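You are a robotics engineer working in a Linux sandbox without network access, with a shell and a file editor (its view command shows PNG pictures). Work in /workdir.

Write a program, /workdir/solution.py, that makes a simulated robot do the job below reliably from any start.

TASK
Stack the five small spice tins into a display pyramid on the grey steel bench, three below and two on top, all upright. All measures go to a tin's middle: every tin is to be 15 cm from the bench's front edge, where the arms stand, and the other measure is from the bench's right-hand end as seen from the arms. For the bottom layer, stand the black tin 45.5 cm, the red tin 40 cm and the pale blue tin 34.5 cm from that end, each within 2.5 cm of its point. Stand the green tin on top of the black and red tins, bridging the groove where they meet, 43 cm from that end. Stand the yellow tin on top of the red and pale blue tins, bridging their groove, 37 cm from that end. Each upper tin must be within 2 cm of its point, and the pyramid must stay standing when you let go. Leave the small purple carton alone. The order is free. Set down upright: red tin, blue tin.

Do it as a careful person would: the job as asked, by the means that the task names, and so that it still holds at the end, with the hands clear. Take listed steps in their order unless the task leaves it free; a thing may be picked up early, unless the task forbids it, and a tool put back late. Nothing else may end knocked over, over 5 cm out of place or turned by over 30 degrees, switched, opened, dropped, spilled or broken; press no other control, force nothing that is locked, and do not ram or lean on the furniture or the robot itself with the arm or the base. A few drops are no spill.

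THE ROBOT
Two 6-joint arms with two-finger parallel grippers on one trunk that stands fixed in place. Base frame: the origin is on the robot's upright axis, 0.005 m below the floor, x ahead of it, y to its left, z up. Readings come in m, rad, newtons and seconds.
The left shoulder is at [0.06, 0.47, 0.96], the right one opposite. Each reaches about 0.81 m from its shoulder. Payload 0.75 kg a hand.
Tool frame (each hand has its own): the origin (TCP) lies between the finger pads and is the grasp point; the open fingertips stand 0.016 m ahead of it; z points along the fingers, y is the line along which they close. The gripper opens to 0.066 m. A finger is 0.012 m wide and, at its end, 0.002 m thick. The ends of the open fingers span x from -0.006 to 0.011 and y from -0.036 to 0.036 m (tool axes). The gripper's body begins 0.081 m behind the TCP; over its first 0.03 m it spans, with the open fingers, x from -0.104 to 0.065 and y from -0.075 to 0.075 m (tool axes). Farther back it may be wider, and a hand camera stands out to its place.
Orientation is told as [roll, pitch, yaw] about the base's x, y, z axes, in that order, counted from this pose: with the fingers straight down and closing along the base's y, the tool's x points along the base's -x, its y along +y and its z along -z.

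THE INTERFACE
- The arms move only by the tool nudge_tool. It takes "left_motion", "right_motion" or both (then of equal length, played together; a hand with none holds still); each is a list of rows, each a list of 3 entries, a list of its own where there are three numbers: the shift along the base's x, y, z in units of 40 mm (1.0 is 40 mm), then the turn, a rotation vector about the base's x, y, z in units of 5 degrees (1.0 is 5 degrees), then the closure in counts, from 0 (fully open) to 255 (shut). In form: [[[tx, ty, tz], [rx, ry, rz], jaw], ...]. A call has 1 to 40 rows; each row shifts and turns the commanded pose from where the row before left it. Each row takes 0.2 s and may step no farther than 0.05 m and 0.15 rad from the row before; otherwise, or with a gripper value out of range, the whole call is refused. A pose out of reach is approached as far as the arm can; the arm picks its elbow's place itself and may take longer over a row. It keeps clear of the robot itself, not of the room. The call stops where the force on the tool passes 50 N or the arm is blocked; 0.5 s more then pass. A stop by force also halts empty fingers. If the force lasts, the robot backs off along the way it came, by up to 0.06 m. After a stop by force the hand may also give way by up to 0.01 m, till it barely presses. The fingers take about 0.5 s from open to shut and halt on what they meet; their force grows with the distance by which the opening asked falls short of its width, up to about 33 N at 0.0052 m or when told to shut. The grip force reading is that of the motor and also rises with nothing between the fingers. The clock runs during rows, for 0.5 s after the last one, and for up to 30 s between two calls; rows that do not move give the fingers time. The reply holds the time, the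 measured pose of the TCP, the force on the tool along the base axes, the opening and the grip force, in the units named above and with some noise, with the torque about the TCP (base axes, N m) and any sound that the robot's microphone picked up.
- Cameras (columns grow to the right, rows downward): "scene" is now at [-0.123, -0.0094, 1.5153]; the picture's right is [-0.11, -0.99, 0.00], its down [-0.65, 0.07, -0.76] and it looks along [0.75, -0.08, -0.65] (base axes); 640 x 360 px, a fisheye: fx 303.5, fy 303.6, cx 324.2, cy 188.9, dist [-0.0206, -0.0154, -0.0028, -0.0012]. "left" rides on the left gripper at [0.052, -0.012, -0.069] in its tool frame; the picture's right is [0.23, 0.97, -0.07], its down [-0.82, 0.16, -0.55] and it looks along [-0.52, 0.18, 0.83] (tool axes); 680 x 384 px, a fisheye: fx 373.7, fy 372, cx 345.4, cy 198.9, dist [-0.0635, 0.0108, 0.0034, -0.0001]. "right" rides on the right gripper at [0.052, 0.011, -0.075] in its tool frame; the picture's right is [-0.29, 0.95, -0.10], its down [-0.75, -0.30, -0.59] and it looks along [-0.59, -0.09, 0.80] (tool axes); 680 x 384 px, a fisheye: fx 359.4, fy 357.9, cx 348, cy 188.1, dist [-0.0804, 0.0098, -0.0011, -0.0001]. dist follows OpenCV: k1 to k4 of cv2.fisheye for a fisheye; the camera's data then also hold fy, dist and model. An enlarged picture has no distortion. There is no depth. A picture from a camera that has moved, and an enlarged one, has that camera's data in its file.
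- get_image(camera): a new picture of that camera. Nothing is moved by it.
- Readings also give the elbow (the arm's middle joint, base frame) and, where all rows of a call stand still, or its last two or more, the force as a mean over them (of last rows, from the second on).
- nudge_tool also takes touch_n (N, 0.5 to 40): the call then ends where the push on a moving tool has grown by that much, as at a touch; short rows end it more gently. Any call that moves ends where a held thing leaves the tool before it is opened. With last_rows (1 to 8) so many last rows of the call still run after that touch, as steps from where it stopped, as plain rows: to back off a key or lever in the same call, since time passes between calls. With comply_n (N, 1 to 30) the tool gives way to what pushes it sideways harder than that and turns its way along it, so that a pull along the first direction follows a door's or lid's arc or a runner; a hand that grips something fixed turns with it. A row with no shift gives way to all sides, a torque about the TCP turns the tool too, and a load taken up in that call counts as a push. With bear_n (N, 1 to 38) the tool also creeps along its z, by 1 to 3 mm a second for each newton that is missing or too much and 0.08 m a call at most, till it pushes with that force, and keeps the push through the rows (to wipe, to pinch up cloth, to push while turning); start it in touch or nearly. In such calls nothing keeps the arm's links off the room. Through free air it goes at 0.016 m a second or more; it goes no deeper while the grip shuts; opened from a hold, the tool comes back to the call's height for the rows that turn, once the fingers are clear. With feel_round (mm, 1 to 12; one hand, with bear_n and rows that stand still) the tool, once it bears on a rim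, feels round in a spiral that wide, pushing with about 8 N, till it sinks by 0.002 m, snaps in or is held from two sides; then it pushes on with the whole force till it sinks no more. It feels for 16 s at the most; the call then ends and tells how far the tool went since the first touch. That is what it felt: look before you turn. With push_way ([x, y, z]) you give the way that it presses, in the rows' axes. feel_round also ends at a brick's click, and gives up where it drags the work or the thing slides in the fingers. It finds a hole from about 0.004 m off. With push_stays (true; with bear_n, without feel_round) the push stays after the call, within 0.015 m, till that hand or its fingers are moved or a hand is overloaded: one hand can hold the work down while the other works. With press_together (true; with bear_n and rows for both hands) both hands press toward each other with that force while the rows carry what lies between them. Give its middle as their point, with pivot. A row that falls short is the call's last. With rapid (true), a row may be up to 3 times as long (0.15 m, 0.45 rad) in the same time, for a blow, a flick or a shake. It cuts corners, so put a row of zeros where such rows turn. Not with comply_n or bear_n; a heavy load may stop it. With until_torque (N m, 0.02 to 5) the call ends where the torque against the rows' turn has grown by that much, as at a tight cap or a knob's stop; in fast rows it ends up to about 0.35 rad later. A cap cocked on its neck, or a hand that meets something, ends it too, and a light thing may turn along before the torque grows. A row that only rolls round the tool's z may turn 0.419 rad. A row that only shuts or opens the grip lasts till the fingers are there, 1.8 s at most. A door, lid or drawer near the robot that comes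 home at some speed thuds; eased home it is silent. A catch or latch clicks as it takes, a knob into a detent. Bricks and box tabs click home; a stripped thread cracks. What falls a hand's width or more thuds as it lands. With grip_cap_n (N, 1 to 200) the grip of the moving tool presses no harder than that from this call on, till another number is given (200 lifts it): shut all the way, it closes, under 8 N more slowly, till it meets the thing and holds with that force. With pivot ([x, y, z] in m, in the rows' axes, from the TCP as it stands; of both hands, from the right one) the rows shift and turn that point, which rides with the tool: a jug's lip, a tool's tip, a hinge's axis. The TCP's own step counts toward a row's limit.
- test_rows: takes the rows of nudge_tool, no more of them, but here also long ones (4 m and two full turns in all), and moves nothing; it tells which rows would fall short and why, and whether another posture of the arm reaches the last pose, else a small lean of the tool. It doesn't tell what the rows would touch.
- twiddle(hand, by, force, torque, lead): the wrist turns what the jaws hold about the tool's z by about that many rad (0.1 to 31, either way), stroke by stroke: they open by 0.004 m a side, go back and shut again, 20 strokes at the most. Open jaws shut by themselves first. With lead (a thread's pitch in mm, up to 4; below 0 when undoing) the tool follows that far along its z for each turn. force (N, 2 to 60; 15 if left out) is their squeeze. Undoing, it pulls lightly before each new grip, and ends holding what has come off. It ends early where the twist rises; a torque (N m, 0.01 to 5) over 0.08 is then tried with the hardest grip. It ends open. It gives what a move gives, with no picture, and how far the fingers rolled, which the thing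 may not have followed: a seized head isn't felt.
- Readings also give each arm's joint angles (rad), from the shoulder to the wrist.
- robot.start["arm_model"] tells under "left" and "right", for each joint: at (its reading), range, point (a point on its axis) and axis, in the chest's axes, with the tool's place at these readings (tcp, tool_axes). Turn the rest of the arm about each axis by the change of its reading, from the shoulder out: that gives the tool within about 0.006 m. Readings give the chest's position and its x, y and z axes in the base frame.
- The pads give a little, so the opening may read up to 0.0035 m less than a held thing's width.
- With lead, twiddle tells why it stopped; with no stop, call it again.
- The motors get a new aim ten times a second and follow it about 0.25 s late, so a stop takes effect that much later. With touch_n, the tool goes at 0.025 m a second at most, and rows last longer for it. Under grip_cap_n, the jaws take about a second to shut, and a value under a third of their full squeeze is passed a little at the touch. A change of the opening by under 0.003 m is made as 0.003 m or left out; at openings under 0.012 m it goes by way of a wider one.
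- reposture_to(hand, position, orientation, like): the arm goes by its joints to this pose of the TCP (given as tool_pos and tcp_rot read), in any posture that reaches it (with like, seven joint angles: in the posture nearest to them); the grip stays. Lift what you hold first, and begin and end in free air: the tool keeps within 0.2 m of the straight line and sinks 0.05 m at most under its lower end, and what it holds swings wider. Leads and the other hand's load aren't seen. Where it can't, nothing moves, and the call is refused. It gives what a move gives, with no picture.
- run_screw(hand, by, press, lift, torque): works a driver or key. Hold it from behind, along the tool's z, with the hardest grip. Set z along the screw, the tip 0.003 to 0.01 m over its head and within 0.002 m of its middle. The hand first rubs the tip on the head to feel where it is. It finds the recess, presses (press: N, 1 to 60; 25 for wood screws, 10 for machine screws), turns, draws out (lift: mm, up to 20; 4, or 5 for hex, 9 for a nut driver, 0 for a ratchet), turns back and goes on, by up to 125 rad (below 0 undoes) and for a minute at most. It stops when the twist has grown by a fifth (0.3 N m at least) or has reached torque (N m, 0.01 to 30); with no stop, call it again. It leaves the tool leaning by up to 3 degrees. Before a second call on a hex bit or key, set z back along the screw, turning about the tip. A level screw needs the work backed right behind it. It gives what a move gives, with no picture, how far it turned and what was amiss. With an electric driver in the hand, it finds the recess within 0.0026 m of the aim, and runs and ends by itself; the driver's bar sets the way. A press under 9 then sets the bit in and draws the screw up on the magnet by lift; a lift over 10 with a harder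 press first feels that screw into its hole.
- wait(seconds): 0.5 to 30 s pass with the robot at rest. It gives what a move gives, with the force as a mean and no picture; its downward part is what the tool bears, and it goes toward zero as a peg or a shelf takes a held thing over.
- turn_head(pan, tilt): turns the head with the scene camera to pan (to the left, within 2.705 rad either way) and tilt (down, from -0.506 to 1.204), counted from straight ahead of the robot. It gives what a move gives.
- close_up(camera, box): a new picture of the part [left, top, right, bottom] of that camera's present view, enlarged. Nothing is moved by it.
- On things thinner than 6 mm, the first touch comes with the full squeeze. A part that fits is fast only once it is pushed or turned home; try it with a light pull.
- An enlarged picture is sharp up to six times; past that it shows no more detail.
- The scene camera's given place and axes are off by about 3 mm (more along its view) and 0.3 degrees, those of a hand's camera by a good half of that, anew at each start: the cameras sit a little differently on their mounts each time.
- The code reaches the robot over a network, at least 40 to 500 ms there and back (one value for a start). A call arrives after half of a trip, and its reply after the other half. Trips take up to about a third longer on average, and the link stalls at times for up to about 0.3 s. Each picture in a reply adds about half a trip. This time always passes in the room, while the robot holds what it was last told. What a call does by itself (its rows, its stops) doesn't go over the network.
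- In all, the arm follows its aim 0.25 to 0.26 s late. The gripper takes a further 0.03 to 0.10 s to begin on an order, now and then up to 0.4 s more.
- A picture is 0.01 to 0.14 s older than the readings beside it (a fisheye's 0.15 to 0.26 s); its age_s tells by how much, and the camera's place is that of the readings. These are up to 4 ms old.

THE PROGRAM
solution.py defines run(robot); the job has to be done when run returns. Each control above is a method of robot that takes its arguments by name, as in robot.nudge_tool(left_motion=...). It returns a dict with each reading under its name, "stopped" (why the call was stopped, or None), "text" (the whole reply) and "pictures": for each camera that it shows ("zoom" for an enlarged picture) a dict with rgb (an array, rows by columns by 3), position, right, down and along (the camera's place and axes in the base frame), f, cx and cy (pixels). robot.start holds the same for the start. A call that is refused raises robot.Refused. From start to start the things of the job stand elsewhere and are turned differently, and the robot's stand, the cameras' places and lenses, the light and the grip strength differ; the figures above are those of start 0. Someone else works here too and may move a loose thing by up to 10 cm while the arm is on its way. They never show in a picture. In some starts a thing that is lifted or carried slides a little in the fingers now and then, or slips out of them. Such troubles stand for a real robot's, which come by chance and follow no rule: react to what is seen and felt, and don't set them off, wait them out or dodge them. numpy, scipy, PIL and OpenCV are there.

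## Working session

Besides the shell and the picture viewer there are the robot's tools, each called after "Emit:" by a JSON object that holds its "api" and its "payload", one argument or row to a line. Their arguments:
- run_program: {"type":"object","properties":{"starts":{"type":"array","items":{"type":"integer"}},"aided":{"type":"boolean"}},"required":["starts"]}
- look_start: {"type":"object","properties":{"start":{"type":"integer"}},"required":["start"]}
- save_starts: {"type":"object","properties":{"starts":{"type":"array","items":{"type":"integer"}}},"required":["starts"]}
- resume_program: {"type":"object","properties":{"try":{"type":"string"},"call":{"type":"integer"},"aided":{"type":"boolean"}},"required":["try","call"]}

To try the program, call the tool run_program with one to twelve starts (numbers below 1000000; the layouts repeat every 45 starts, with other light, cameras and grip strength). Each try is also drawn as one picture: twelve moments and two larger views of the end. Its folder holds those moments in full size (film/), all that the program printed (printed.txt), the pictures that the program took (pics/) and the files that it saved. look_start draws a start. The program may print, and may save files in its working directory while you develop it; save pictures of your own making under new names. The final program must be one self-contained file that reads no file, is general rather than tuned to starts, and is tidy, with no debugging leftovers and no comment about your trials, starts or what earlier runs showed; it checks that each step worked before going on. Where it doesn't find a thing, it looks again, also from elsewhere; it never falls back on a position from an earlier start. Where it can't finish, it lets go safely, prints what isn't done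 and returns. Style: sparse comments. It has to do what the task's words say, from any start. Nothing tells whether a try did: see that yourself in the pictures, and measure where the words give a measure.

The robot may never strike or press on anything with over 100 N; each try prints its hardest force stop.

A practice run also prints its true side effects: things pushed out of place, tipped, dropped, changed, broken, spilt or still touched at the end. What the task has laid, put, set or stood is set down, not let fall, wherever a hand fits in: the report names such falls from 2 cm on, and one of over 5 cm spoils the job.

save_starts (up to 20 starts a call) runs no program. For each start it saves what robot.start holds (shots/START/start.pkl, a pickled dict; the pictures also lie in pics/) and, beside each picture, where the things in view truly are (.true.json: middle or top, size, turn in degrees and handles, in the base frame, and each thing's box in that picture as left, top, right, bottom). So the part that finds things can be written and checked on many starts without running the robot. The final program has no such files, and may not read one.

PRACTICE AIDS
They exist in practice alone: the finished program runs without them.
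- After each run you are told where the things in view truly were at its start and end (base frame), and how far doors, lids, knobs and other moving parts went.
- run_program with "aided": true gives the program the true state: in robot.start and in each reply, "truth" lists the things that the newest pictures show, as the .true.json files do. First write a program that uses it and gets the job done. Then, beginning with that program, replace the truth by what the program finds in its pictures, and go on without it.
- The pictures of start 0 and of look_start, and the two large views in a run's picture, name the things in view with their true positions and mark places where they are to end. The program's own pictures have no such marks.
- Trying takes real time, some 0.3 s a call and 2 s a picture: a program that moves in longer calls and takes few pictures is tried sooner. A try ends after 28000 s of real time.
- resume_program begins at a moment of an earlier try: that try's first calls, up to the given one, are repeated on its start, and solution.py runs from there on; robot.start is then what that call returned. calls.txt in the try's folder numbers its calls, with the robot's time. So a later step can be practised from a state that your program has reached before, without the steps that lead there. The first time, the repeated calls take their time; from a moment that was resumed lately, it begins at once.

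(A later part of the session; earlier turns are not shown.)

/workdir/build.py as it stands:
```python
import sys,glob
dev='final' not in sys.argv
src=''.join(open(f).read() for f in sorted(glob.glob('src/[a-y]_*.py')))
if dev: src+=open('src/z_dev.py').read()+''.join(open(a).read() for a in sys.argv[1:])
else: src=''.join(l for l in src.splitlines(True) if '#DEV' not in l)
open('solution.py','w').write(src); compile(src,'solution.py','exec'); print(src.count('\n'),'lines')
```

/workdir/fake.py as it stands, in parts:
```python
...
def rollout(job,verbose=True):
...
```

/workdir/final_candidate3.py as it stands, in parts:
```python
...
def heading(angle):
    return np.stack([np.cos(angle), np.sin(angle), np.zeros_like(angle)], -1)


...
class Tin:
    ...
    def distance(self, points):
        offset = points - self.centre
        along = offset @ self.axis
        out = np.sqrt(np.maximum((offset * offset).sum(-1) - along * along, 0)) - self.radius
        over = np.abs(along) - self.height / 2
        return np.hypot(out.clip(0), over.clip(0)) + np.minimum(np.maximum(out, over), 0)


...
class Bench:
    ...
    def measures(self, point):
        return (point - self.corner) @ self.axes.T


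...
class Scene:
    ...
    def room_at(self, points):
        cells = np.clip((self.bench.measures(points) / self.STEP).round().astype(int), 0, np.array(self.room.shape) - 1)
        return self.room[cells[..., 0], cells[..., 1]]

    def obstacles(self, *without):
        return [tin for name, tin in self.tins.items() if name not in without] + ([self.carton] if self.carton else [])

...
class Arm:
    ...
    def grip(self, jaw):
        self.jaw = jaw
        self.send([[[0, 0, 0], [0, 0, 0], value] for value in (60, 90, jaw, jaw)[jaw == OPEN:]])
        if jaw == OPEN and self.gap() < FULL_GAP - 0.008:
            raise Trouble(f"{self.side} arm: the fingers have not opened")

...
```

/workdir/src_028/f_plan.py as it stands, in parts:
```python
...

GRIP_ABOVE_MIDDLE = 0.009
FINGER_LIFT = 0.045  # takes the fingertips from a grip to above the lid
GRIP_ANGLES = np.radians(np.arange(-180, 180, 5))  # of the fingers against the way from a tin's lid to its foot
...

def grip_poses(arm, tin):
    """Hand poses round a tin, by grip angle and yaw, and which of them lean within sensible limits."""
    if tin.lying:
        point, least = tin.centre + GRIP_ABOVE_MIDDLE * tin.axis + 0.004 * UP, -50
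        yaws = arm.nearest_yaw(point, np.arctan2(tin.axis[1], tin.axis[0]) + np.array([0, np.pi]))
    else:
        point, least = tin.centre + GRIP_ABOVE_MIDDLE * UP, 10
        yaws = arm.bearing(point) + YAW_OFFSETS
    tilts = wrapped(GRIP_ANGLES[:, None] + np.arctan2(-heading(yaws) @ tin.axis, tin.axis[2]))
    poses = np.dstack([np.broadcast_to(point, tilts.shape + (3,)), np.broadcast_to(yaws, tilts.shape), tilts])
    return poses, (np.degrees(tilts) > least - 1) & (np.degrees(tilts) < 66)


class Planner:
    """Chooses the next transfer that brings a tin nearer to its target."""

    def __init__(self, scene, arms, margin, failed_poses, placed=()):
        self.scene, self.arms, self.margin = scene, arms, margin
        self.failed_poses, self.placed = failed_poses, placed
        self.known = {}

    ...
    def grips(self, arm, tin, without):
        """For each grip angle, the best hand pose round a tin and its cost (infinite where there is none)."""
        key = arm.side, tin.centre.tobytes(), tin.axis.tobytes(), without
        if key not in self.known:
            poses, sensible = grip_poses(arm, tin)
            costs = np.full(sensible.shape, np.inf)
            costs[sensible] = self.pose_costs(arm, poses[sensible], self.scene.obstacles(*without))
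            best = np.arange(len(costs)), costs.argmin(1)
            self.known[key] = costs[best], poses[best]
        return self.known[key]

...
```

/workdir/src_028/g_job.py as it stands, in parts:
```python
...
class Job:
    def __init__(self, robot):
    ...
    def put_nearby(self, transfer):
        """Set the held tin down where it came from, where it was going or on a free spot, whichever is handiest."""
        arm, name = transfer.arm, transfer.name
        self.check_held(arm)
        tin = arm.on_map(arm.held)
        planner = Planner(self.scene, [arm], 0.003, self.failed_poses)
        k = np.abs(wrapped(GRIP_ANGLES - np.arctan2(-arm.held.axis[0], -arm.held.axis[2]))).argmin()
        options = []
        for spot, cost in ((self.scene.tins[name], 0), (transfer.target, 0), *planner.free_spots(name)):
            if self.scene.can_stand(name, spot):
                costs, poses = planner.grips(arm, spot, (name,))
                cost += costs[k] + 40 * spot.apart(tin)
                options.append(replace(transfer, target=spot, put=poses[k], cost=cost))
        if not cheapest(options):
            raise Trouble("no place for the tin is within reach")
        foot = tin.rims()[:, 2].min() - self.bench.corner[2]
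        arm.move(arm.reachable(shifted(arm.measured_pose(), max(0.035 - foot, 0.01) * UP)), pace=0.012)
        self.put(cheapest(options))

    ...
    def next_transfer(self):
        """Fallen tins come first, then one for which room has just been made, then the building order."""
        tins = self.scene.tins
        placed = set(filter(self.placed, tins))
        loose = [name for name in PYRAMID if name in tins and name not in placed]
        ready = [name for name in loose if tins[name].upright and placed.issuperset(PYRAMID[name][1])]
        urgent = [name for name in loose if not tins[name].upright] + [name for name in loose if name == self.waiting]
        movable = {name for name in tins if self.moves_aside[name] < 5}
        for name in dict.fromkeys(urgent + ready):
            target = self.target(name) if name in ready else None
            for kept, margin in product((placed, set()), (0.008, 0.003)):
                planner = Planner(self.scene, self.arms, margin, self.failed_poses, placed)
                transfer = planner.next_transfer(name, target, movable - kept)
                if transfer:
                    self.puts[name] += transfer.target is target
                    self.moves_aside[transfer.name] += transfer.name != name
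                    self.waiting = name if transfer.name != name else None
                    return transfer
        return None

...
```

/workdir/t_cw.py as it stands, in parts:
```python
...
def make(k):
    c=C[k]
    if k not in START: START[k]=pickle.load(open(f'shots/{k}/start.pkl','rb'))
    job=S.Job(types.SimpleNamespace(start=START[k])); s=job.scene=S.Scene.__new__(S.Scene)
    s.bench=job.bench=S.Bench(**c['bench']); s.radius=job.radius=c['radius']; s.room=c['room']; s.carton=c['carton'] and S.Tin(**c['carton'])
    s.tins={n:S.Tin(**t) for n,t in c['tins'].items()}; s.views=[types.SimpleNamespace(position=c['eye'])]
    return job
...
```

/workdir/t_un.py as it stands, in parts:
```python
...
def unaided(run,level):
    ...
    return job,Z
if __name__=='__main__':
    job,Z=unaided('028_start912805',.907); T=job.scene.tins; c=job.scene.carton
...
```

```bash
cd /workdir && export OMP_NUM_THREADS=1 && python3 - <<'E'
import re
p='src/f_plan.py'; s=open(p).read()
s=s.replace('''GRIP_ABOVE_MIDDLE = 0.009
''','''# Tried in turn: the room that is kept round the hand, and how far above its middle a tin is gripped.
LEEWAYS = ((0.008, 0.009), (0.003, 0.009), (0.003, 0.018))
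''')
s=s.replace('def grip_poses(arm, tin):','def grip_poses(arm, tin, above_middle):').replace('GRIP_ABOVE_MIDDLE','above_middle')
s=s.replace('''    def __init__(self, scene, arms, margin, failed_poses, placed=()):
        self.scene, self.arms, self.margin = scene, arms, margin
''','''    def __init__(self, scene, arms, leeway, failed_poses, placed=()):
        self.scene, self.arms, (self.margin, self.above_middle) = scene, arms, leeway
''')
s=s.replace('poses, sensible = grip_poses(arm, tin)','poses, sensible = grip_poses(arm, tin, self.above_middle)')
open(p,'w').write(s)
p='src/g_job.py'; s=open(p).read()
s=s.replace('''            for kept, margin in product((placed, set()), (0.008, 0.003)):
                planner = Planner(self.scene, self.arms, margin, self.failed_poses, placed)''','''            for kept, leeway in product((placed, set()), LEEWAYS):
                planner = Planner(self.scene, self.arms, leeway, self.failed_poses, placed)''')
s=s.replace('planner = Planner(self.scene, [arm], 0.003, self.failed_poses)','planner = Planner(self.scene, [arm], (0.003, -arm.held.centre @ arm.held.axis), self.failed_poses)')
open(p,'w').write(s)
E
grep -n "Planner(\|grip_poses" src/*.py *.py | grep -v "^solution\|^final" | head -20; cat off.py | head -30; python3 build.py
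```

```text
src/f_plan.py:35:def grip_poses(arm, tin, above_middle):
src/f_plan.py:80:            poses, sensible = grip_poses(arm, tin, self.above_middle)
src/g_job.py:254:        planner = Planner(self.scene, [arm], (0.003, -arm.held.centre @ arm.held.axis), self.failed_poses)
src/g_job.py:339:                planner = Planner(self.scene, self.arms, leeway, self.failed_poses, placed)
t_5186b.py:5:    P=S.Planner(job.scene,job.arms,m,[])
t_5186b.py:13:        p,s=S.grip_poses(a,T[n]); print(n,a.side,'spare',np.minimum(a.spare_reach(p[s]),a.spare_reach(S.shifted(p[s],.045*S.UP))).max().round(4), a.spare_reach(p[s]).max().round(4))
t_un.py:15:    a=job.arms[0]; p,m=S.grip_poses(a,T['yellow']); p=p[m]; B=a.balls(.066)
t_why.py:4:    P=S.Planner(job.scene,job.arms,.003,[])
t_why.py:8:            p,m=S.grip_poses(a,T[n]); sp=np.minimum(a.spare_reach(p[m]),a.spare_reach(S.shifted(p[m],.045*S.UP))).max()
x_lay.py:13:    P = Planner(self.scene, self.arms, 0.008, [])
import pickle,numpy as np,cv2,types
import solution as S
from mont import mont
def unpack(p): return {**p,'rgb':cv2.imdecode(p['rgb'],1)}
def load(run): return pickle.load(open(f'runs/{run}/log.pkl','rb'))
def scene_of(s,expected=None,prints=None):
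    return S.Scene([S.View(unpack(p)) for p in s['pics']],S.Bench(**s['bench']),s['radius'],[S.Tin(**t) for t in s['tins'].values()] if expected is None else expected,{} if prints is None else prints)
def job_of(start):
    r=types.SimpleNamespace(start=pickle.load(open(f'shots/{start%45}/start.pkl','rb')))
    return S.Job(r)
def draw_tin(im,view,t,col):
    for l in (-.5,.5):
        cv2.polylines(im,[np.round(np.clip(view.project(t.rims((l,),48)),-3000,3000)*16).astype(np.int32)],True,col,1,cv2.LINE_AA,4)
def fit_view(f):
    p=unpack(f['pic']); v=S.View(p); v.position,v.axes=f['position'],f['axes']; return v,p['rgb'][...,::-1].copy()
def fit_im(f):
    v,im=fit_view(f); draw_tin(im,v,S.Tin(**f['guess']),(255,128,0)); draw_tin(im,v,S.Tin(**f['seen']),(0,255,255))
    cv2.putText(im,f"{f['t']:.0f} {f['kind']} {f['name']} {f['seen']['score']:.2f}",(5,20),0,.6,(255,255,255),2); return im
1492 lines
```

```bash
cd /workdir && export OMP_NUM_THREADS=1 && cat > t_bc.py <<'E'
"""Tins displaced to near the carton, with and without the high grip."""
from t_cw import *
def case2(k,seed):
    rng=np.random.default_rng([k,seed,7]); job=make(k); c=job.scene.carton
    if not c: return None
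    job.calibration.state[1:7]=rng.normal(0,1.0,6)
    for i in range(3000):
        name=list(S.PYRAMID)[rng.integers(5)]; src=job.scene.tins[name]
        T=replace(src,centre=src.centre+rng.uniform(.04,.1)*S.heading(rng.uniform(0,6.28)))
        gap=min(o.distance(T.centre) for o in job.scene.obstacles(name) if o is not c)-T.radius
        gc=c.distance(T.centre)-T.radius
        m=job.bench.measures(T.centre)
        if m[1]>job.bench.measures(c.centre)[1] and job.scene.room_at(T.centre)>.0 and gap>.004 and -.006<gc<.03:
            job.scene.tins[name]=T
            return job,f"{name} {(m*1000).round()} carton {(job.bench.measures(c.centre)*1000).round()} gap{gc*1000:.0f}"
if __name__=='__main__':
    ALL=S.LEEWAYS; res=[]
    for k,seed in eval(sys.argv[1]):
        r=[]
        for L in (ALL[:2],ALL):
            S.LEEWAYS=L; c=case2(k,seed)
            if not c: break
            ok,out=rollout(c[0]); r.append(ok)
            if ok and L is not ALL: r.append(ok); break
        if r:
            res.append(r)
            if not all(r): print((k,seed),r,c[1],len(out),' | '.join(o.split('] ')[0] for o in out[:7]).replace(', ',','),flush=True)
    print(len(res),np.mean(res,axis=0))
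E
python3 - <<'E'
from t_un import *
job,Z=unaided('028_start912805',.907)
print(rollout(job))
E
time timeout 550 python3 t_bc.py "[(k,s) for s in range(4) for k in C]" 2>&1 | cut -c1-250 | tail -40
```

```text
(True, ['yel l>[575, 80] [0, 30][0, 30] c17 sp6', 'yel r>[370, 150] [0, 35][40, 35] c1 sp31'])
(25, 2) [False, True] yellow [770. 184.] carton [820. 118.] gap15 6 bla r>[455,150 | red r>[400,150 | blu r>[345,150 | gre r>[429,150 | yel l>[575,80 | yel r>[371,150
(17, 2) [False, True] yellow [726. 156.] carton [792. 121.] gap7 6 bla r>[455,150 | red r>[400,150 | blu r>[345,150 | gre r>[429,150 | yel l>[600,80 | yel r>[371,150
160 [1. 1.]
real	3m1.849s
user	2m54.292s
sys	0m5.274s
```

```bash
cd /workdir && python3 build.py final && sed -i 's/^LEEWAYS = .*/LEEWAYS = ((0.008, 0.018), (0.003, 0.018))/' solution.py && grep -n "^LEEWAYS" solution.py
```

```text
1416 lines
826:LEEWAYS = ((0.008, 0.018), (0.003, 0.018))
```

Emit:
{"api": "run_program", "payload": {
  "starts": [108431,861246]
}}

```text
start 108431: the program ran to its end; ended at 518 s after 289 calls; force stops 0; side effects: none; picture: runs/029_start108431/film.png
truly, at the start (base frame, m): pepper tin middle [0.481, 0.188, 0.938], turned -179.0 degrees; packing bench corner top [0.538, -0.272, 0.909], turned -93.0 degrees; chilli powder tin middle [0.464, 0.08, 0.938], turned 170.0 degrees; aniseed tin middle [0.474, -0.284, 0.938], turned 83.0 degrees; bay leaf tin middle [0.555, 0.154, 0.938], turned -19.0 degrees; pine nut tin middle [0.527, 0.301, 0.938], turned 179.0 degrees; yeast carton middle [0.523, 0.403, 0.938], turned -147.0 degrees; orange half middle [0.712, 0.751, 0.937], turned 109.0 degrees; orange half middle [0.737, 0.831, 0.937], turned 101.0 degrees
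truly, at the end (base frame, m): pepper tin middle [0.553, -0.085, 0.938], turned 147.0 degrees; packing bench corner top [0.538, -0.272, 0.909], turned -93.0 degrees; chilli powder tin middle [0.547, -0.14, 0.938], turned -180.0 degrees; aniseed tin middle [0.547, -0.193, 0.938], turned 128.0 degrees; bay leaf tin middle [0.551, -0.111, 0.996], turned -46.0 degrees; pine nut tin middle [0.546, -0.168, 0.996], turned 99.0 degrees; broccoli rabe bunch middle [0.037, -1.045, 1.051], turned -73.0 degrees; broccoli rabe bunch middle [0.048, -1.074, 0.987], turned 112.0 degrees
Trouble: the yellow tin is not where it was
The pyramid stands. Off their points by: black 4 mm, red 2 mm, blue 5 mm, green 3 mm, yellow 3 mm

start 861246: the program ran to its end; ended at 451 s after 251 calls; force stops 0; side effects: none; picture: runs/029_start861246/film.png
truly, at the start (base frame, m): pepper tin middle [0.475, 0.089, 0.93], turned -85.0 degrees; packing bench corner top [0.584, -0.334, 0.899], turned -85.0 degrees; chilli powder tin middle [0.453, -0.003, 0.93], turned -85.0 degrees; aniseed tin middle [0.515, -0.358, 0.93], turned 83.0 degrees; bay leaf tin middle [0.552, 0.118, 0.93], turned 97.0 degrees; pine nut tin middle [0.525, 0.188, 0.93], turned -8.0 degrees; yeast carton middle [0.463, 0.351, 0.929], turned -132.0 degrees; pea pod middle [0.659, 0.182, 0.914], turned -88.0 degrees
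truly, at the end (base frame, m): pepper tin middle [0.567, -0.151, 0.93], turned -107.0 degrees; packing bench corner top [0.584, -0.334, 0.899], turned -85.0 degrees; chilli powder tin middle [0.575, -0.203, 0.93], turned -59.0 degrees; aniseed tin middle [0.578, -0.258, 0.93], turned 142.0 degrees; bay leaf tin middle [0.569, -0.174, 0.992], turned 99.0 degrees; pine nut tin middle [0.574, -0.229, 0.992], turned 2.0 degrees; orange half middle [0.617, 0.69, 0.927], turned 128.0 degrees; orange half middle [0.614, 0.773, 0.927], turned 120.0 degrees; yeast carton middle [0.463, 0.351, 0.929], turned -132.0 degrees
The pyramid stands. Off their points by: black 2 mm, red 6 mm, blue 4 mm, green 4 mm, yellow 9 mm
```

View /workdir/runs/029_start108431/film.png

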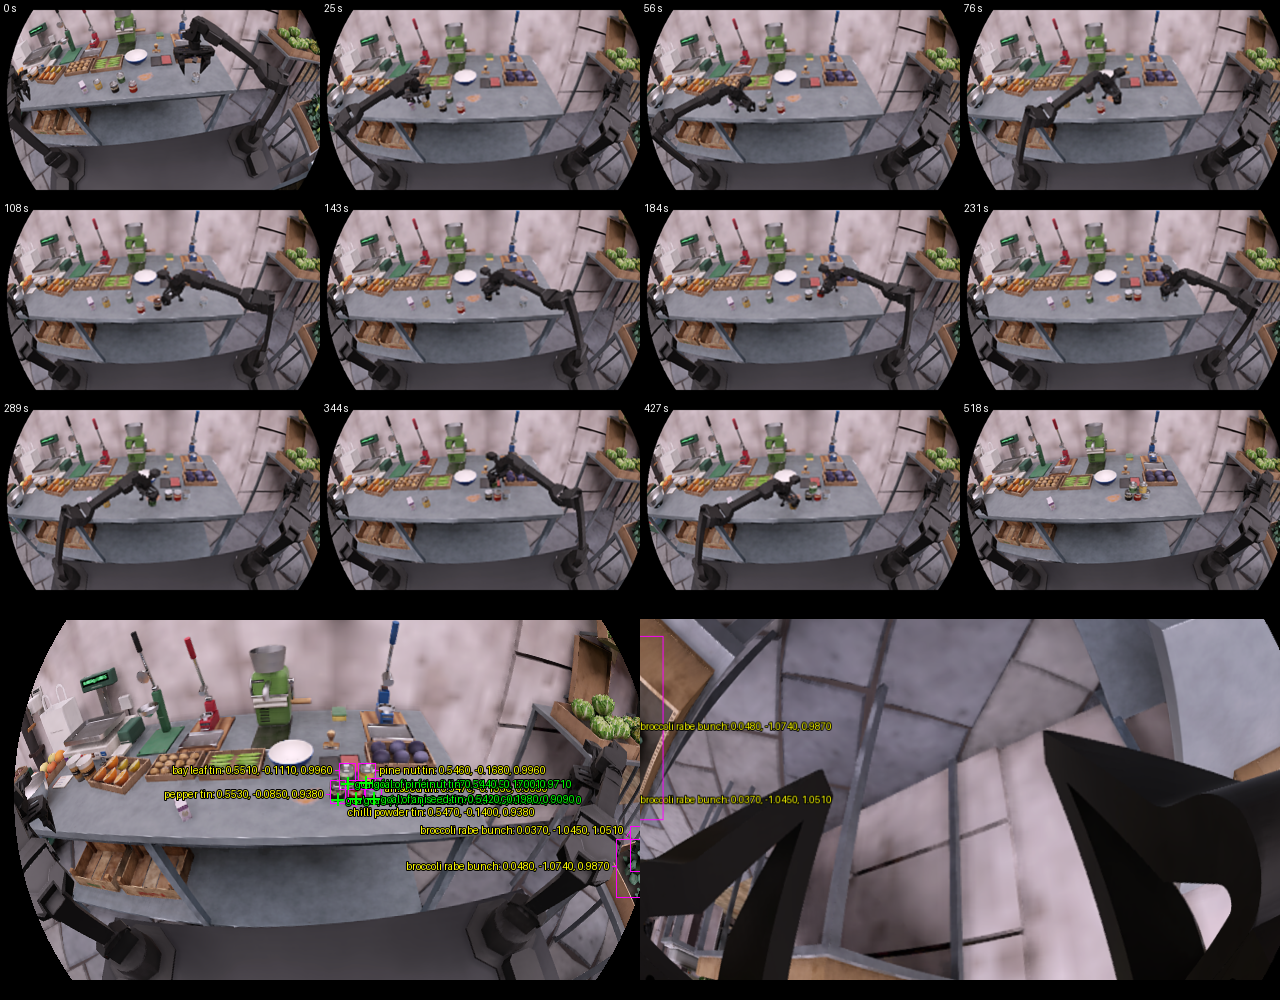

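```bash
cd /workdir && export OMP_NUM_THREADS=1 && python3 build.py >/dev/null && (timeout 560 python3 t_cw.py "[(k,s) for s in range(300,307) for k in C]" 2>&1 | cut -c1-220 | tail -8 > /tmp/cw.txt & timeout 560 python3 t_mc.py 1 12 2>&1 | cut -c1-220 | tail -8 > /tmp/mc.txt; wait); cat /tmp/cw.txt /tmp/mc.txt
```

```text
287 [1.  5.8]
True 3 yellow [561.  68.] [-0.6  0.8  0. ] gap79 yel l>[550,80]L [-2,25][78,25] c14 sp37 4s | yel l>[550,80] [-102,-40][20,50] c7 sp47
True 6 blue [398.  49.] [-0.2  1.   0. ] gap53 blu l>[600,110] [161,-40][20,50] c15 sp50 | blu l>[525,80] [0,25][0,25] c7 sp81
True 8 yellow [504. 110.] [1.  0.1 0. ] gap4 gre r>[250,110] [0,30][0,30] c2 sp21 11s | bla l>[800,140] [-10,35][0,35] c7 sp22 9s | yel l>[650,80]L [54,30][-49,30] c16 sp21 4s
True 5 green [552. 236.] [-0.9 -0.4  0. ] gap67 gre l>[625,110]L [59,50][-82,50] c38 sp5 | gre l>[625,110] [98,-40][20,50] c6 sp73
True 6 red [576.  64.] [-0.  1.  0.] gap85 red l>[600,110] [138,-40][20,50] c12 sp151
True 4 green [651. 103.] [-0.4  0.9  0. ] gap146 gre l>[650,110] [152,-40][20,50] c12 sp199
True 5 blue [335. 117.] [-1.   0.1  0. ] gap23 blu r>[250,110] [136,-45][-10,45] c14 sp135
0.9791666666666666
```

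```bash
cd /workdir && python3 build.py final && cp solution.py final_candidate4.py && rm -rf src_030 && cp -r src src_030 && diff final_candidate3.py solution.py; md5sum solution.py; python3 -m pyflakes solution.py 2>&1 | head; awk 'length>120' solution.py | head; grep -n "DEV\|truth\|open(\|pickle" solution.py | head
```

```text
1416 lines
825c825,826
< GRIP_ABOVE_MIDDLE = 0.009
---
> # Tried in turn: the room that is kept round the hand, and how far above its middle a tin is gripped.
> LEEWAYS = ((0.008, 0.009), (0.003, 0.009), (0.003, 0.018))
854c855
< def grip_poses(arm, tin):
---
> def grip_poses(arm, tin, above_middle):
857c858
<         point, least = tin.centre + GRIP_ABOVE_MIDDLE * tin.axis + 0.004 * UP, -50
---
>         point, least = tin.centre + above_middle * tin.axis + 0.004 * UP, -50
860c861
<         point, least = tin.centre + GRIP_ABOVE_MIDDLE * UP, 10
---
>         point, least = tin.centre + above_middle * UP, 10
870,871c871,872
<     def __init__(self, scene, arms, margin, failed_poses, placed=()):
<         self.scene, self.arms, self.margin = scene, arms, margin
---
>     def __init__(self, scene, arms, leeway, failed_poses, placed=()):
>         self.scene, self.arms, (self.margin, self.above_middle) = scene, arms, leeway
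899c900
<             poses, sensible = grip_poses(arm, tin)
---
>             poses, sensible = grip_poses(arm, tin, self.above_middle)
1296c1297
<         planner = Planner(self.scene, [arm], 0.003, self.failed_poses)
---
>         planner = Planner(self.scene, [arm], (0.003, -arm.held.centre @ arm.held.axis), self.failed_poses)
1380,1381c1381,1382
<             for kept, margin in product((placed, set()), (0.008, 0.003)):
<                 planner = Planner(self.scene, self.arms, margin, self.failed_poses, placed)
---
>             for kept, leeway in product((placed, set()), LEEWAYS):
>                 planner = Planner(self.scene, self.arms, leeway, self.failed_poses, placed)
52dac781e56322da6cca6f8192e265d7  solution.py
python3.13: No module named pyflakes
```

Emit:
{"api": "run_program", "payload": {
  "starts": [912805,117263,168940,243518,287091,352674,429830,476159,538402,591767,644085,729311]
}}

```text
start 912805: the program ran to its end; ended at 356 s after 204 calls; force stops 0; side effects: none; picture: runs/030_start912805/film.png
truly, at the start (base frame, m): pepper tin middle [0.531, 0.039, 0.936], turned -98.0 degrees; packing bench corner top [0.539, -0.311, 0.907], turned -97.0 degrees; chilli powder tin middle [0.486, -0.087, 0.936], turned 66.0 degrees; aniseed tin middle [0.478, -0.378, 0.936], turned -96.0 degrees; bay leaf tin middle [0.615, -0.01, 0.936], turned -97.0 degrees; pine nut tin middle [0.574, 0.149, 0.936], turned 6.0 degrees; yeast carton middle [0.565, 0.233, 0.937], turned -88.0 degrees; walnut middle [0.774, 0.452, 0.931], turned -86.0 degrees; walnut middle [0.769, 0.403, 0.929], turned 171.0 degrees; walnut middle [0.778, 0.502, 0.929], turned 175.0 degrees; walnut middle [0.784, 0.552, 0.93], turned 8.0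 degrees; pea pod middle [0.748, 0.281, 0.922], turned -94.0 degrees
truly, at the end (base frame, m): pepper tin middle [0.564, -0.122, 0.936], turned -50.0 degrees; packing bench corner top [0.539, -0.311, 0.907], turned -97.0 degrees; chilli powder tin middle [0.559, -0.173, 0.936], turned 95.0 degrees; aniseed tin middle [0.551, -0.23, 0.936], turned -52.0 degrees; bay leaf tin middle [0.561, -0.146, 0.995], turned -104.0 degrees; pine nut tin middle [0.557, -0.202, 0.995], turned 60.0 degrees; broccoli rabe bunch middle [-0.011, -1.049, 1.05], turned -77.0 degrees
The pyramid stands. Off their points by: black 1 mm, red 4 mm, blue 3 mm, green 1 mm, yellow 6 mm

start 117263: the program ran to its end; ended at 309 s after 183 calls; force stops 0; side effects: none; picture: runs/030_start117263/film.png
truly, at the start (base frame, m): pepper tin middle [0.482, 0.0, 0.928], turned -92.0 degrees; packing bench corner top [0.543, -0.289, 0.898], turned -92.0 degrees; chilli powder tin middle [0.452, -0.105, 0.928], turned -170.0 degrees; aniseed tin middle [0.458, -0.31, 0.928], turned -176.0 degrees; bay leaf tin middle [0.58, -0.008, 0.928], turned -173.0 degrees; pine nut tin middle [0.506, 0.072, 0.928], turned -101.0 degrees; yeast carton middle [0.5, 0.268, 0.927], turned -65.0 degrees; walnut middle [0.725, 0.49, 0.922], turned -83.0 degrees; walnut middle [0.723, 0.44, 0.92], turned 175.0 degrees; walnut middle [0.727, 0.539, 0.92], turned 178.0 degrees; pea pod middle [0.699, 0.319, 0.913], turned -89.0 degrees; walnut middle [0.728, 0.59, 0.921], turned 12.0 degrees; pea pod middle [0.726, 0.318, 0.913], turned -99.0 degrees; walnut middle [0.767, 0.438, 0.922], turned -85.0 degrees; walnut middle [0.768, 0.488, 0.92], turned -178.0 degrees; walnut middle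 [0.77, 0.538, 0.921], turned 13.0 degrees
truly, at the end (base frame, m): pepper tin middle [0.551, -0.102, 0.928], turned -53.0 degrees; packing bench corner top [0.543, -0.289, 0.898], turned -92.0 degrees; chilli powder tin middle [0.55, -0.156, 0.928], turned -140.0 degrees; aniseed tin middle [0.55, -0.208, 0.928], turned -129.0 degrees; bay leaf tin middle [0.552, -0.128, 0.989], turned 171.0 degrees; pine nut tin middle [0.551, -0.183, 0.989], turned -80.0 degrees; broccoli rabe bunch middle [0.061, -1.073, 1.041], turned -72.0 degrees
The pyramid stands. Off their points by: black 2 mm, red 1 mm, blue 4 mm, green 2 mm, yellow 4 mm

start 168940: the program ran to its end; ended at 383 s after 194 calls; force stops 0; side effects: none; picture: runs/030_start168940/film.png
truly, at the start (base frame, m): pepper tin middle [0.466, 0.021, 0.923], turned -88.0 degrees; packing bench corner top [0.545, -0.251, 0.893], turned -88.0 degrees; chilli powder tin middle [0.454, -0.074, 0.923], turned -180.0 degrees; aniseed tin middle [0.462, -0.275, 0.923], turned -100.0 degrees; bay leaf tin middle [0.575, 0.045, 0.923], turned -88.0 degrees; pine nut tin middle [0.504, 0.09, 0.923], turned 83.0 degrees; yeast carton middle [0.477, 0.269, 0.922], turned -80.0 degrees; plum middle [0.717, -0.221, 0.928], turned -56.0 degrees; ink pad middle [0.709, -0.076, 0.901], turned 2.0 degrees
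truly, at the end (base frame, m): pepper tin middle [0.541, -0.061, 0.923], turned -89.0 degrees; packing bench corner top [0.545, -0.251, 0.893], turned -88.0 degrees; chilli powder tin middle [0.545, -0.116, 0.923], turned -151.0 degrees; aniseed tin middle [0.547, -0.172, 0.923], turned -56.0 degrees; bay leaf tin middle [0.54, -0.088, 0.983], turned -114.0 degrees; pine nut tin middle [0.544, -0.142, 0.983], turned 128.0 degrees; broccoli rabe bunch middle [0.115, -1.065, 1.036], turned -68.0 degrees; broccoli rabe bunch middle [0.129, -1.094, 0.971], turned 117.0 degrees; broccoli rabe bunch middle [-0.026, -1.038, 1.052], turned -81.0 degrees
Trouble: other tins have moved: red
The pyramid stands. Off their points by: black 4 mm, red 5 mm, blue 4 mm, green 3 mm, yellow 8 mm

start 243518: the program ran to its end; ended at 510 s after 268 calls; force stops 0; side effects: none; picture: runs/030_start243518/film.png
truly, at the start (base frame, m): pepper tin middle [0.465, 0.137, 0.924], turned -16.0 degrees; packing bench corner top [0.501, -0.304, 0.895], turned -96.0 degrees; chilli powder tin middle [0.418, 0.035, 0.924], turned -177.0 degrees; aniseed tin middle [0.42, -0.284, 0.924], turned 80.0 degrees; bay leaf tin middle [0.547, 0.135, 0.924], turned 161.0 degrees; pine nut tin middle [0.527, 0.22, 0.924], turned -96.0 degrees; yeast carton middle [0.522, 0.366, 0.926], turned -145.0 degrees; plum middle [0.676, -0.298, 0.929], turned -64.0 degrees; ink pad middle [0.688, -0.153, 0.903], turned -6.0 degrees; plum middle [0.667, -0.371, 0.928], turned -60.0 degrees
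truly, at the end (base frame, m): pepper tin middle [0.524, -0.121, 0.924], turned -29.0 degrees; packing bench corner top [0.501, -0.304, 0.895], turned -96.0 degrees; chilli powder tin middle [0.517, -0.175, 0.924], turned -169.0 degrees; aniseed tin middle [0.512, -0.229, 0.924], turned 118.0 degrees; bay leaf tin middle [0.523, -0.146, 0.983], turned 151.0 degrees; pine nut tin middle [0.514, -0.203, 0.983], turned -105.0 degrees
The pyramid stands. Off their points by: black 4 mm, red 3 mm, blue 4 mm, green 5 mm, yellow 3 mm

start 287091: the program ran to its end; ended at 490 s after 284 calls; force stops 0; side effects: none; picture: runs/030_start287091/film.png
truly, at the start (base frame, m): pepper tin middle [0.475, 0.089, 0.93], turned -85.0 degrees; packing bench corner top [0.584, -0.334, 0.899], turned -85.0 degrees; chilli powder tin middle [0.453, -0.003, 0.93], turned -85.0 degrees; aniseed tin middle [0.514, -0.358, 0.93], turned 83.0 degrees; bay leaf tin middle [0.552, 0.118, 0.93], turned 97.0 degrees; pine nut tin middle [0.525, 0.188, 0.93], turned -8.0 degrees; yeast carton middle [0.463, 0.351, 0.929], turned -132.0 degrees; pea pod middle [0.659, 0.182, 0.914], turned -88.0 degrees
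truly, at the end (base frame, m): pepper tin middle [0.566, -0.137, 0.93], turned -117.0 degrees; packing bench corner top [0.584, -0.334, 0.899], turned -85.0 degrees; chilli powder tin middle [0.575, -0.19, 0.93], turned -58.0 degrees; aniseed tin middle [0.581, -0.249, 0.93], turned 142.0 degrees; bay leaf tin middle [0.573, -0.161, 0.992], turned 89.0 degrees; pine nut tin middle [0.575, -0.219, 0.992], turned 4.0 degrees; orange half middle [0.617, 0.69, 0.927], turned 128.0 degrees; orange half middle [0.614, 0.773, 0.927], turned 120.0 degrees
The pyramid stands. Off their points by: black 3 mm, red 5 mm, blue 3 mm, green 3 mm, yellow 7 mm

start 352674: the program ran to its end; ended at 555 s after 280 calls; force stops 0; side effects: none; picture: runs/030_start352674/film.png
truly, at the start (base frame, m): pepper tin middle [0.472, 0.086, 0.937], turned -92.0 degrees; chilli powder tin middle [0.479, 0.002, 0.937], turned -107.0 degrees; aniseed tin middle [0.455, -0.311, 0.937], turned 1.0 degrees; bay leaf tin middle [0.567, 0.101, 0.937], turned 77.0 degrees; pine nut tin middle [0.524, 0.217, 0.937], turned 174.0 degrees; yeast carton middle [0.491, 0.352, 0.938], turned -148.0 degrees
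truly, at the end (base frame, m): pepper tin middle [0.536, -0.142, 0.937], turned -95.0 degrees; packing bench corner top [0.526, -0.329, 0.907], turned -92.0 degrees; chilli powder tin middle [0.534, -0.198, 0.937], turned -87.0 degrees; aniseed tin middle [0.532, -0.252, 0.937], turned 48.0 degrees; bay leaf tin middle [0.536, -0.169, 0.996], turned 21.0 degrees; pine nut tin middle [0.532, -0.226, 0.996], turned 173.0 degrees
Trouble: the green tin is not where it was
The pyramid stands. Off their points by: black 5 mm, red 4 mm, blue 4 mm, green 4 mm, yellow 5 mm

start 429830: the program ran to its end; ended at 486 s after 255 calls; force stops 0; side effects: none; picture: runs/030_start429830/film.png
truly, at the start (base frame, m): pepper tin middle [0.473, 0.227, 0.933], turned 97.0 degrees; packing bench corner top [0.549, -0.233, 0.903], turned -88.0 degrees; chilli powder tin middle [0.442, 0.133, 0.933], turned -1.0 degrees; aniseed tin middle [0.474, -0.122, 0.933], turned 16.0 degrees; bay leaf tin middle [0.539, 0.22, 0.933], turned 0.0 degrees; pine nut tin middle [0.494, 0.321, 0.933], turned -80.0 degrees; yeast carton middle [0.474, 0.459, 0.934], turned -105.0 degrees; pea pod middle [0.672, 0.278, 0.919], turned -91.0 degrees; pea pod middle [0.698, 0.279, 0.919], turned -82.0 degrees
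truly, at the end (base frame, m): pepper tin middle [0.543, -0.052, 0.933], turned 60.0 degrees; packing bench corner top [0.549, -0.233, 0.903], turned -88.0 degrees; chilli powder tin middle [0.551, -0.105, 0.933], turned 28.0 degrees; aniseed tin middle [0.549, -0.158, 0.933], turned 57.0 degrees; bay leaf tin middle [0.548, -0.076, 0.994], turned -34.0 degrees; pine nut tin middle [0.55, -0.132, 0.994], turned -78.0 degrees; yeast carton middle [0.474, 0.459, 0.934], turned -105.0 degrees; broccoli rabe bunch middle [0.115, -1.044, 1.046], turned -69.0 degrees; broccoli rabe bunch middle [0.128, -1.073, 0.981], turned 116.0 degrees; broccoli rabe bunch middle [-0.026, -1.016, 1.062], turned -82.0 degrees
Trouble: the blue tin is not where it was
The pyramid stands. Off their points by: black 3 mm, red 6 mm, blue 3 mm, green 3 mm, yellow 3 mm

start 476159: the program ran to its end; ended at 639 s after 363 calls; force stops 0; side effects: none; picture: runs/030_start476159/film.png
truly, at the start (base frame, m): pepper tin middle [0.467, 0.13, 0.923], turned 87.0 degrees; packing bench corner top [0.515, -0.34, 0.894], turned -93.0 degrees; chilli powder tin middle [0.435, -0.002, 0.923], turned -93.0 degrees; aniseed tin middle [0.457, -0.245, 0.923], turned -166.0 degrees; bay leaf tin middle [0.597, 0.111, 0.923], turned 89.0 degrees; pine nut tin middle [0.522, 0.2, 0.923], turned 163.0 degrees; yeast carton middle [0.509, 0.348, 0.923], turned -65.0 degrees
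truly, at the end (base frame, m): pepper tin middle [0.527, -0.154, 0.923], turned 164.0 degrees; packing bench corner top [0.515, -0.34, 0.894], turned -93.0 degrees; chilli powder tin middle [0.523, -0.208, 0.923], turned -89.0 degrees; aniseed tin middle [0.52, -0.266, 0.923], turned -132.0 degrees; bay leaf tin middle [0.526, -0.18, 0.982], turned 23.0 degrees; pine nut tin middle [0.523, -0.237, 0.982], turned 163.0 degrees
Trouble: right arm: does not come to its pose
Trouble: right arm: the tin has left the fingers
Trouble: left arm: the tin has left the fingers
The pyramid stands. Off their points by: black 2 mm, red 2 mm, blue 0 mm, green 1 mm, yellow 4 mm

start 538402: the program ran to its end; ended at 440 s after 255 calls; force stops 0; side effects: none; picture: runs/030_start538402/film.png
truly, at the start (base frame, m): pepper tin middle [0.466, 0.203, 0.926], turned -174.0 degrees; packing bench corner top [0.561, -0.223, 0.897], turned -84.0 degrees; chilli powder tin middle [0.442, 0.064, 0.926], turned 4.0 degrees; aniseed tin middle [0.521, -0.257, 0.926], turned -85.0 degrees; bay leaf tin middle [0.553, 0.205, 0.926], turned -84.0 degrees; pine nut tin middle [0.476, 0.302, 0.926], turned 76.0 degrees; yeast carton middle [0.424, 0.433, 0.925], turned -128.0 degrees; pea pod middle [0.64, 0.296, 0.912], turned -86.0 degrees; pea pod middle [0.666, 0.299, 0.912], turned -77.0 degrees; pea pod middle [0.628, 0.401, 0.912], turned -81.0 degrees
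truly, at the end (base frame, m): pepper tin middle [0.545, -0.037, 0.926], turned 163.0 degrees; packing bench corner top [0.561, -0.223, 0.897], turned -84.0 degrees; chilli powder tin middle [0.547, -0.088, 0.926], turned 27.0 degrees; aniseed tin middle [0.554, -0.145, 0.926], turned -37.0 degrees; bay leaf tin middle [0.547, -0.059, 0.985], turned -114.0 degrees; pine nut tin middle [0.552, -0.119, 0.985], turned 75.0 degrees; yeast carton middle [0.424, 0.433, 0.925], turned -128.0 degrees; broccoli rabe bunch middle [0.196, -1.068, 1.039], turned -64.0 degrees; broccoli rabe bunch middle [0.053, -1.052, 1.055], turned -77.0 degrees; broccoli rabe bunch middle [0.212, -1.096, 0.975], turned 121.0 degrees; broccoli rabe bunch middle [0.029, -1.071, 0.983], turned 71.0 degrees; orange half middle [0.609, 0.783, 0.925], turned 132.0 degrees; walnut middle [0.618, 0.673, 0.919], turned 20.0 degrees; walnut middle [0.623, 0.623, 0.919], turned -173.0 degrees
Trouble: the black tin is not where it was
The pyramid stands. Off their points by: black 4 mm, red 3 mm, blue 1 mm, green 4 mm, yellow 2 mm

start 591767: the program ran to its end; ended at 381 s after 193 calls; force stops 0; side effects: none; picture: runs/030_start591767/film.png
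truly, at the start (base frame, m): pepper tin middle [0.515, -0.008, 0.938], turned 71.0 degrees; packing bench corner top [0.583, -0.316, 0.909], turned -89.0 degrees; chilli powder tin middle [0.479, -0.135, 0.938], turned -89.0 degrees; aniseed tin middle [0.507, -0.385, 0.938], turned 106.0 degrees; bay leaf tin middle [0.616, -0.022, 0.938], turned -89.0 degrees; pine nut tin middle [0.548, 0.103, 0.938], turned 162.0 degrees; yeast carton middle [0.535, 0.212, 0.939], turned -48.0 degrees; walnut middle [0.722, 0.471, 0.933], turned -80.0 degrees; walnut middle [0.721, 0.521, 0.931], turned -179.0 degrees; walnut middle [0.723, 0.421, 0.931], turned 178.0 degrees; walnut middle [0.72, 0.571, 0.932], turned 15.0 degrees; pea pod middle [0.706, 0.299, 0.924], turned -86.0 degrees; walnut middle [0.766, 0.472, 0.931], turned -175.0 degrees; walnut middle [0.765, 0.522, 0.932], turned 16.0 degrees; walnut middle [0.767, 0.422, 0.933], turned -82.0 degrees; walnut tray middle [0.765, 0.498, 0.924], turned -89.0 degrees
truly, at the end (base frame, m): pepper tin middle [0.579, -0.124, 0.938], turned 108.0 degrees; packing bench corner top [0.583, -0.316, 0.909], turned -89.0 degrees; chilli powder tin middle [0.581, -0.184, 0.938], turned -60.0 degrees; aniseed tin middle [0.583, -0.236, 0.938], turned 170.0 degrees; bay leaf tin middle [0.581, -0.156, 0.997], turned -97.0 degrees; pine nut tin middle [0.581, -0.208, 0.997], turned -164.0 degrees
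Trouble: the yellow tin is not where it was
The pyramid stands. Off their points by: black 5 mm, red 1 mm, blue 4 mm, green 2 mm, yellow 6 mm

start 644085: the program ran to its end; ended at 514 s after 299 calls; force stops 0; side effects: none; picture: runs/030_start644085/film.png
truly, at the start (base frame, m): pepper tin middle [0.527, 0.108, 0.934], turned -83.0 degrees; packing bench corner top [0.657, -0.383, 0.905], turned -83.0 degrees; chilli powder tin middle [0.533, 0.026, 0.934], turned -13.0 degrees; aniseed tin middle [0.573, -0.269, 0.934], turned -83.0 degrees; bay leaf tin middle [0.616, 0.097, 0.934], turned 5.0 degrees; pine nut tin middle [0.568, 0.226, 0.934], turned -66.0 degrees; orange half middle [0.666, 0.709, 0.933], turned 126.0 degrees; orange half middle [0.678, 0.627, 0.933], turned 134.0 degrees; orange half middle [0.654, 0.792, 0.933], turned 124.0 degrees; yeast carton middle [0.504, 0.364, 0.935], turned -65.0 degrees; citrus tray middle [0.708, 0.717, 0.922], turned -82.0 degrees; walnut middle [0.705, 0.514, 0.928], turned 21.0 degrees; paper cup middle [0.67, 0.909, 0.961], turned -83.0 degrees; lemon half middle [0.75, 0.721, 0.929], turned 124.0 degrees; orange half middle [0.739, 0.804, 0.933], turned 131.0 degrees; lemon half middle [0.762, 0.639, 0.929], turned 129.0 degrees
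truly, at the end (base frame, m): pepper tin middle [0.637, -0.206, 0.934], turned -121.0 degrees; packing bench corner top [0.657, -0.383, 0.905], turned -83.0 degrees; chilli powder tin middle [0.64, -0.257, 0.934], turned 21.0 degrees; aniseed tin middle [0.649, -0.31, 0.934], turned -30.0 degrees; bay leaf tin middle [0.64, -0.228, 0.994], turned -25.0 degrees; pine nut tin middle [0.645, -0.284, 0.994], turned -64.0 degrees
The pyramid stands. Off their points by: black 3 mm, red 2 mm, blue 3 mm, green 2 mm, yellow 4 mm

start 729311: the program ran to its end; ended at 465 s after 230 calls; force stops 0; side effects: none; picture: runs/030_start729311/film.png
truly, at the start (base frame, m): pepper tin middle [0.441, 0.098, 0.935], turned 4.0 degrees; packing bench corner top [0.532, -0.324, 0.905], turned -90.0 degrees; chilli powder tin middle [0.444, 0.022, 0.935], turned 94.0 degrees; aniseed tin middle [0.444, -0.363, 0.935], turned 90.0 degrees; bay leaf tin middle [0.537, 0.076, 0.935], turned -88.0 degrees; pine nut tin middle [0.483, 0.212, 0.935], turned -98.0 degrees; yeast carton middle [0.47, 0.353, 0.935], turned -34.0 degrees; plum middle [0.705, -0.298, 0.939], turned -57.0 degrees; plum middle [0.705, -0.371, 0.938], turned -53.0 degrees; ink pad middle [0.701, -0.153, 0.913], turned 0.0 degrees; pea pod middle [0.666, 0.185, 0.92], turned -93.0 degrees
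truly, at the end (base frame, m): pepper tin middle [0.532, -0.131, 0.935], turned -16.0 degrees; packing bench corner top [0.532, -0.324, 0.905], turned -90.0 degrees; chilli powder tin middle [0.531, -0.185, 0.935], turned 114.0 degrees; aniseed tin middle [0.535, -0.24, 0.935], turned 150.0 degrees; bay leaf tin middle [0.535, -0.159, 0.997], turned -103.0 degrees; pine nut tin middle [0.534, -0.214, 0.997], turned -97.0 degrees
The pyramid stands. Off their points by: black 2 mm, red 4 mm, blue 4 mm, green 1 mm, yellow 5 mm
```

```bash
cd /workdir && python3 - <<'E'
import numpy as np
R={912805:((.539,-.311,.907,-97),[(.564,-.122,.936),(.559,-.173,.936),(.551,-.23,.936),(.561,-.146,.995),(.557,-.202,.995)]),
117263:((.543,-.289,.898,-92),[(.551,-.102,.928),(.55,-.156,.928),(.55,-.208,.928),(.552,-.128,.989),(.551,-.183,.989)]),
168940:((.545,-.251,.893,-88),[(.541,-.061,.923),(.545,-.116,.923),(.547,-.172,.923),(.54,-.088,.983),(.544,-.142,.983)]),
243518:((.501,-.304,.895,-96),[(.524,-.121,.924),(.517,-.175,.924),(.512,-.229,.924),(.523,-.146,.983),(.514,-.203,.983)]),
287091:((.584,-.334,.899,-85),[(.566,-.137,.93),(.575,-.19,.93),(.581,-.249,.93),(.573,-.161,.992),(.575,-.219,.992)]),
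352674:((.526,-.329,.907,-92),[(.536,-.142,.937),(.534,-.198,.937),(.532,-.252,.937),(.536,-.169,.996),(.532,-.226,.996)]),
429830:((.549,-.233,.903,-88),[(.543,-.052,.933),(.551,-.105,.933),(.549,-.158,.933),(.548,-.076,.994),(.55,-.132,.994)]),
476159:((.515,-.34,.894,-93),[(.527,-.154,.923),(.523,-.208,.923),(.52,-.266,.923),(.526,-.18,.982),(.523,-.237,.982)]),
538402:((.561,-.223,.897,-84),[(.545,-.037,.926),(.547,-.088,.926),(.554,-.145,.926),(.547,-.059,.985),(.552,-.119,.985)]),
591767:((.583,-.316,.909,-89),[(.579,-.124,.938),(.581,-.184,.938),(.583,-.236,.938),(.581,-.156,.997),(.581,-.208,.997)]),
644085:((.657,-.383,.905,-83),[(.637,-.206,.934),(.64,-.257,.934),(.649,-.31,.934),(.64,-.228,.994),(.645,-.284,.994)]),
729311:((.532,-.324,.905,-90),[(.532,-.131,.935),(.531,-.185,.935),(.535,-.24,.935),(.535,-.159,.997),(.534,-.214,.997)])}
h=lambda d:np.array([np.cos(np.radians(d)),np.sin(np.radians(d))])
for k,(c,T) in R.items():
    o=np.array(T)[:,:2]-c[:2]; e=np.c_[.27+o@h(c[3]+180)-[.455,.4,.345,.43,.37],o@h(c[3]+90)]
    print(k,(np.linalg.norm(e,axis=1)*1000).round(),((np.array(T)[:,2]-c[2])*1000).round())
E
ls runs/030_start476159 runs/030_start476159/film | head -30; cat runs/030_start912805/printed.txt; head -5 runs/030_start476159/calls.txt | cut -c1-200
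```

```text
912805 [ 6. 10.  7.  7. 11.] [29. 29. 29. 88. 88.]
117263 [3. 4. 7. 4. 8.] [30. 30. 30. 91. 91.]
168940 [6. 7. 6. 3. 9.] [30. 30. 30. 90. 90.]
243518 [4. 2. 3. 5. 3.] [29. 29. 29. 88. 88.]
287091 [13. 15. 11. 14. 15.] [31. 31. 31. 93. 93.]
352674 [4. 4. 4. 4. 4.] [30. 30. 30. 89. 89.]
429830 [4. 7. 3. 5. 5.] [30. 30. 30. 91. 91.]
476159 [3. 2. 1. 3. 4.] [29. 29. 29. 88. 88.]
538402 [4. 6. 4. 6. 5.] [29. 29. 29. 88. 88.]
591767 [7. 2. 5. 1. 8.] [29. 29. 29. 88. 88.]
644085 [7. 3. 2. 5. 0.] [29. 29. 29. 89. 89.]
729311 [ 8.  9.  9.  6. 10.] [30. 30. 30. 92. 92.]
runs/030_start476159:
calls.txt
film
film.png
pics
printed.txt
solution.py

runs/030_start476159/film:
00_0s.png
01_24s.png
02_51s.png
03_88s.png
04_117s.png
05_159s.png
06_207s.png
07_261s.png
08_326s.png
09_431s.png
10_543s.png
11_639s.png
The pyramid stands. Off their points by: black 1 mm, red 4 mm, blue 3 mm, green 1 mm, yellow 6 mm
1 5.4 s nudge_tool
2 10.7 s nudge_tool
3 11.8 s turn_head
4 12.9 s wait
5 13.0 s get_image
```

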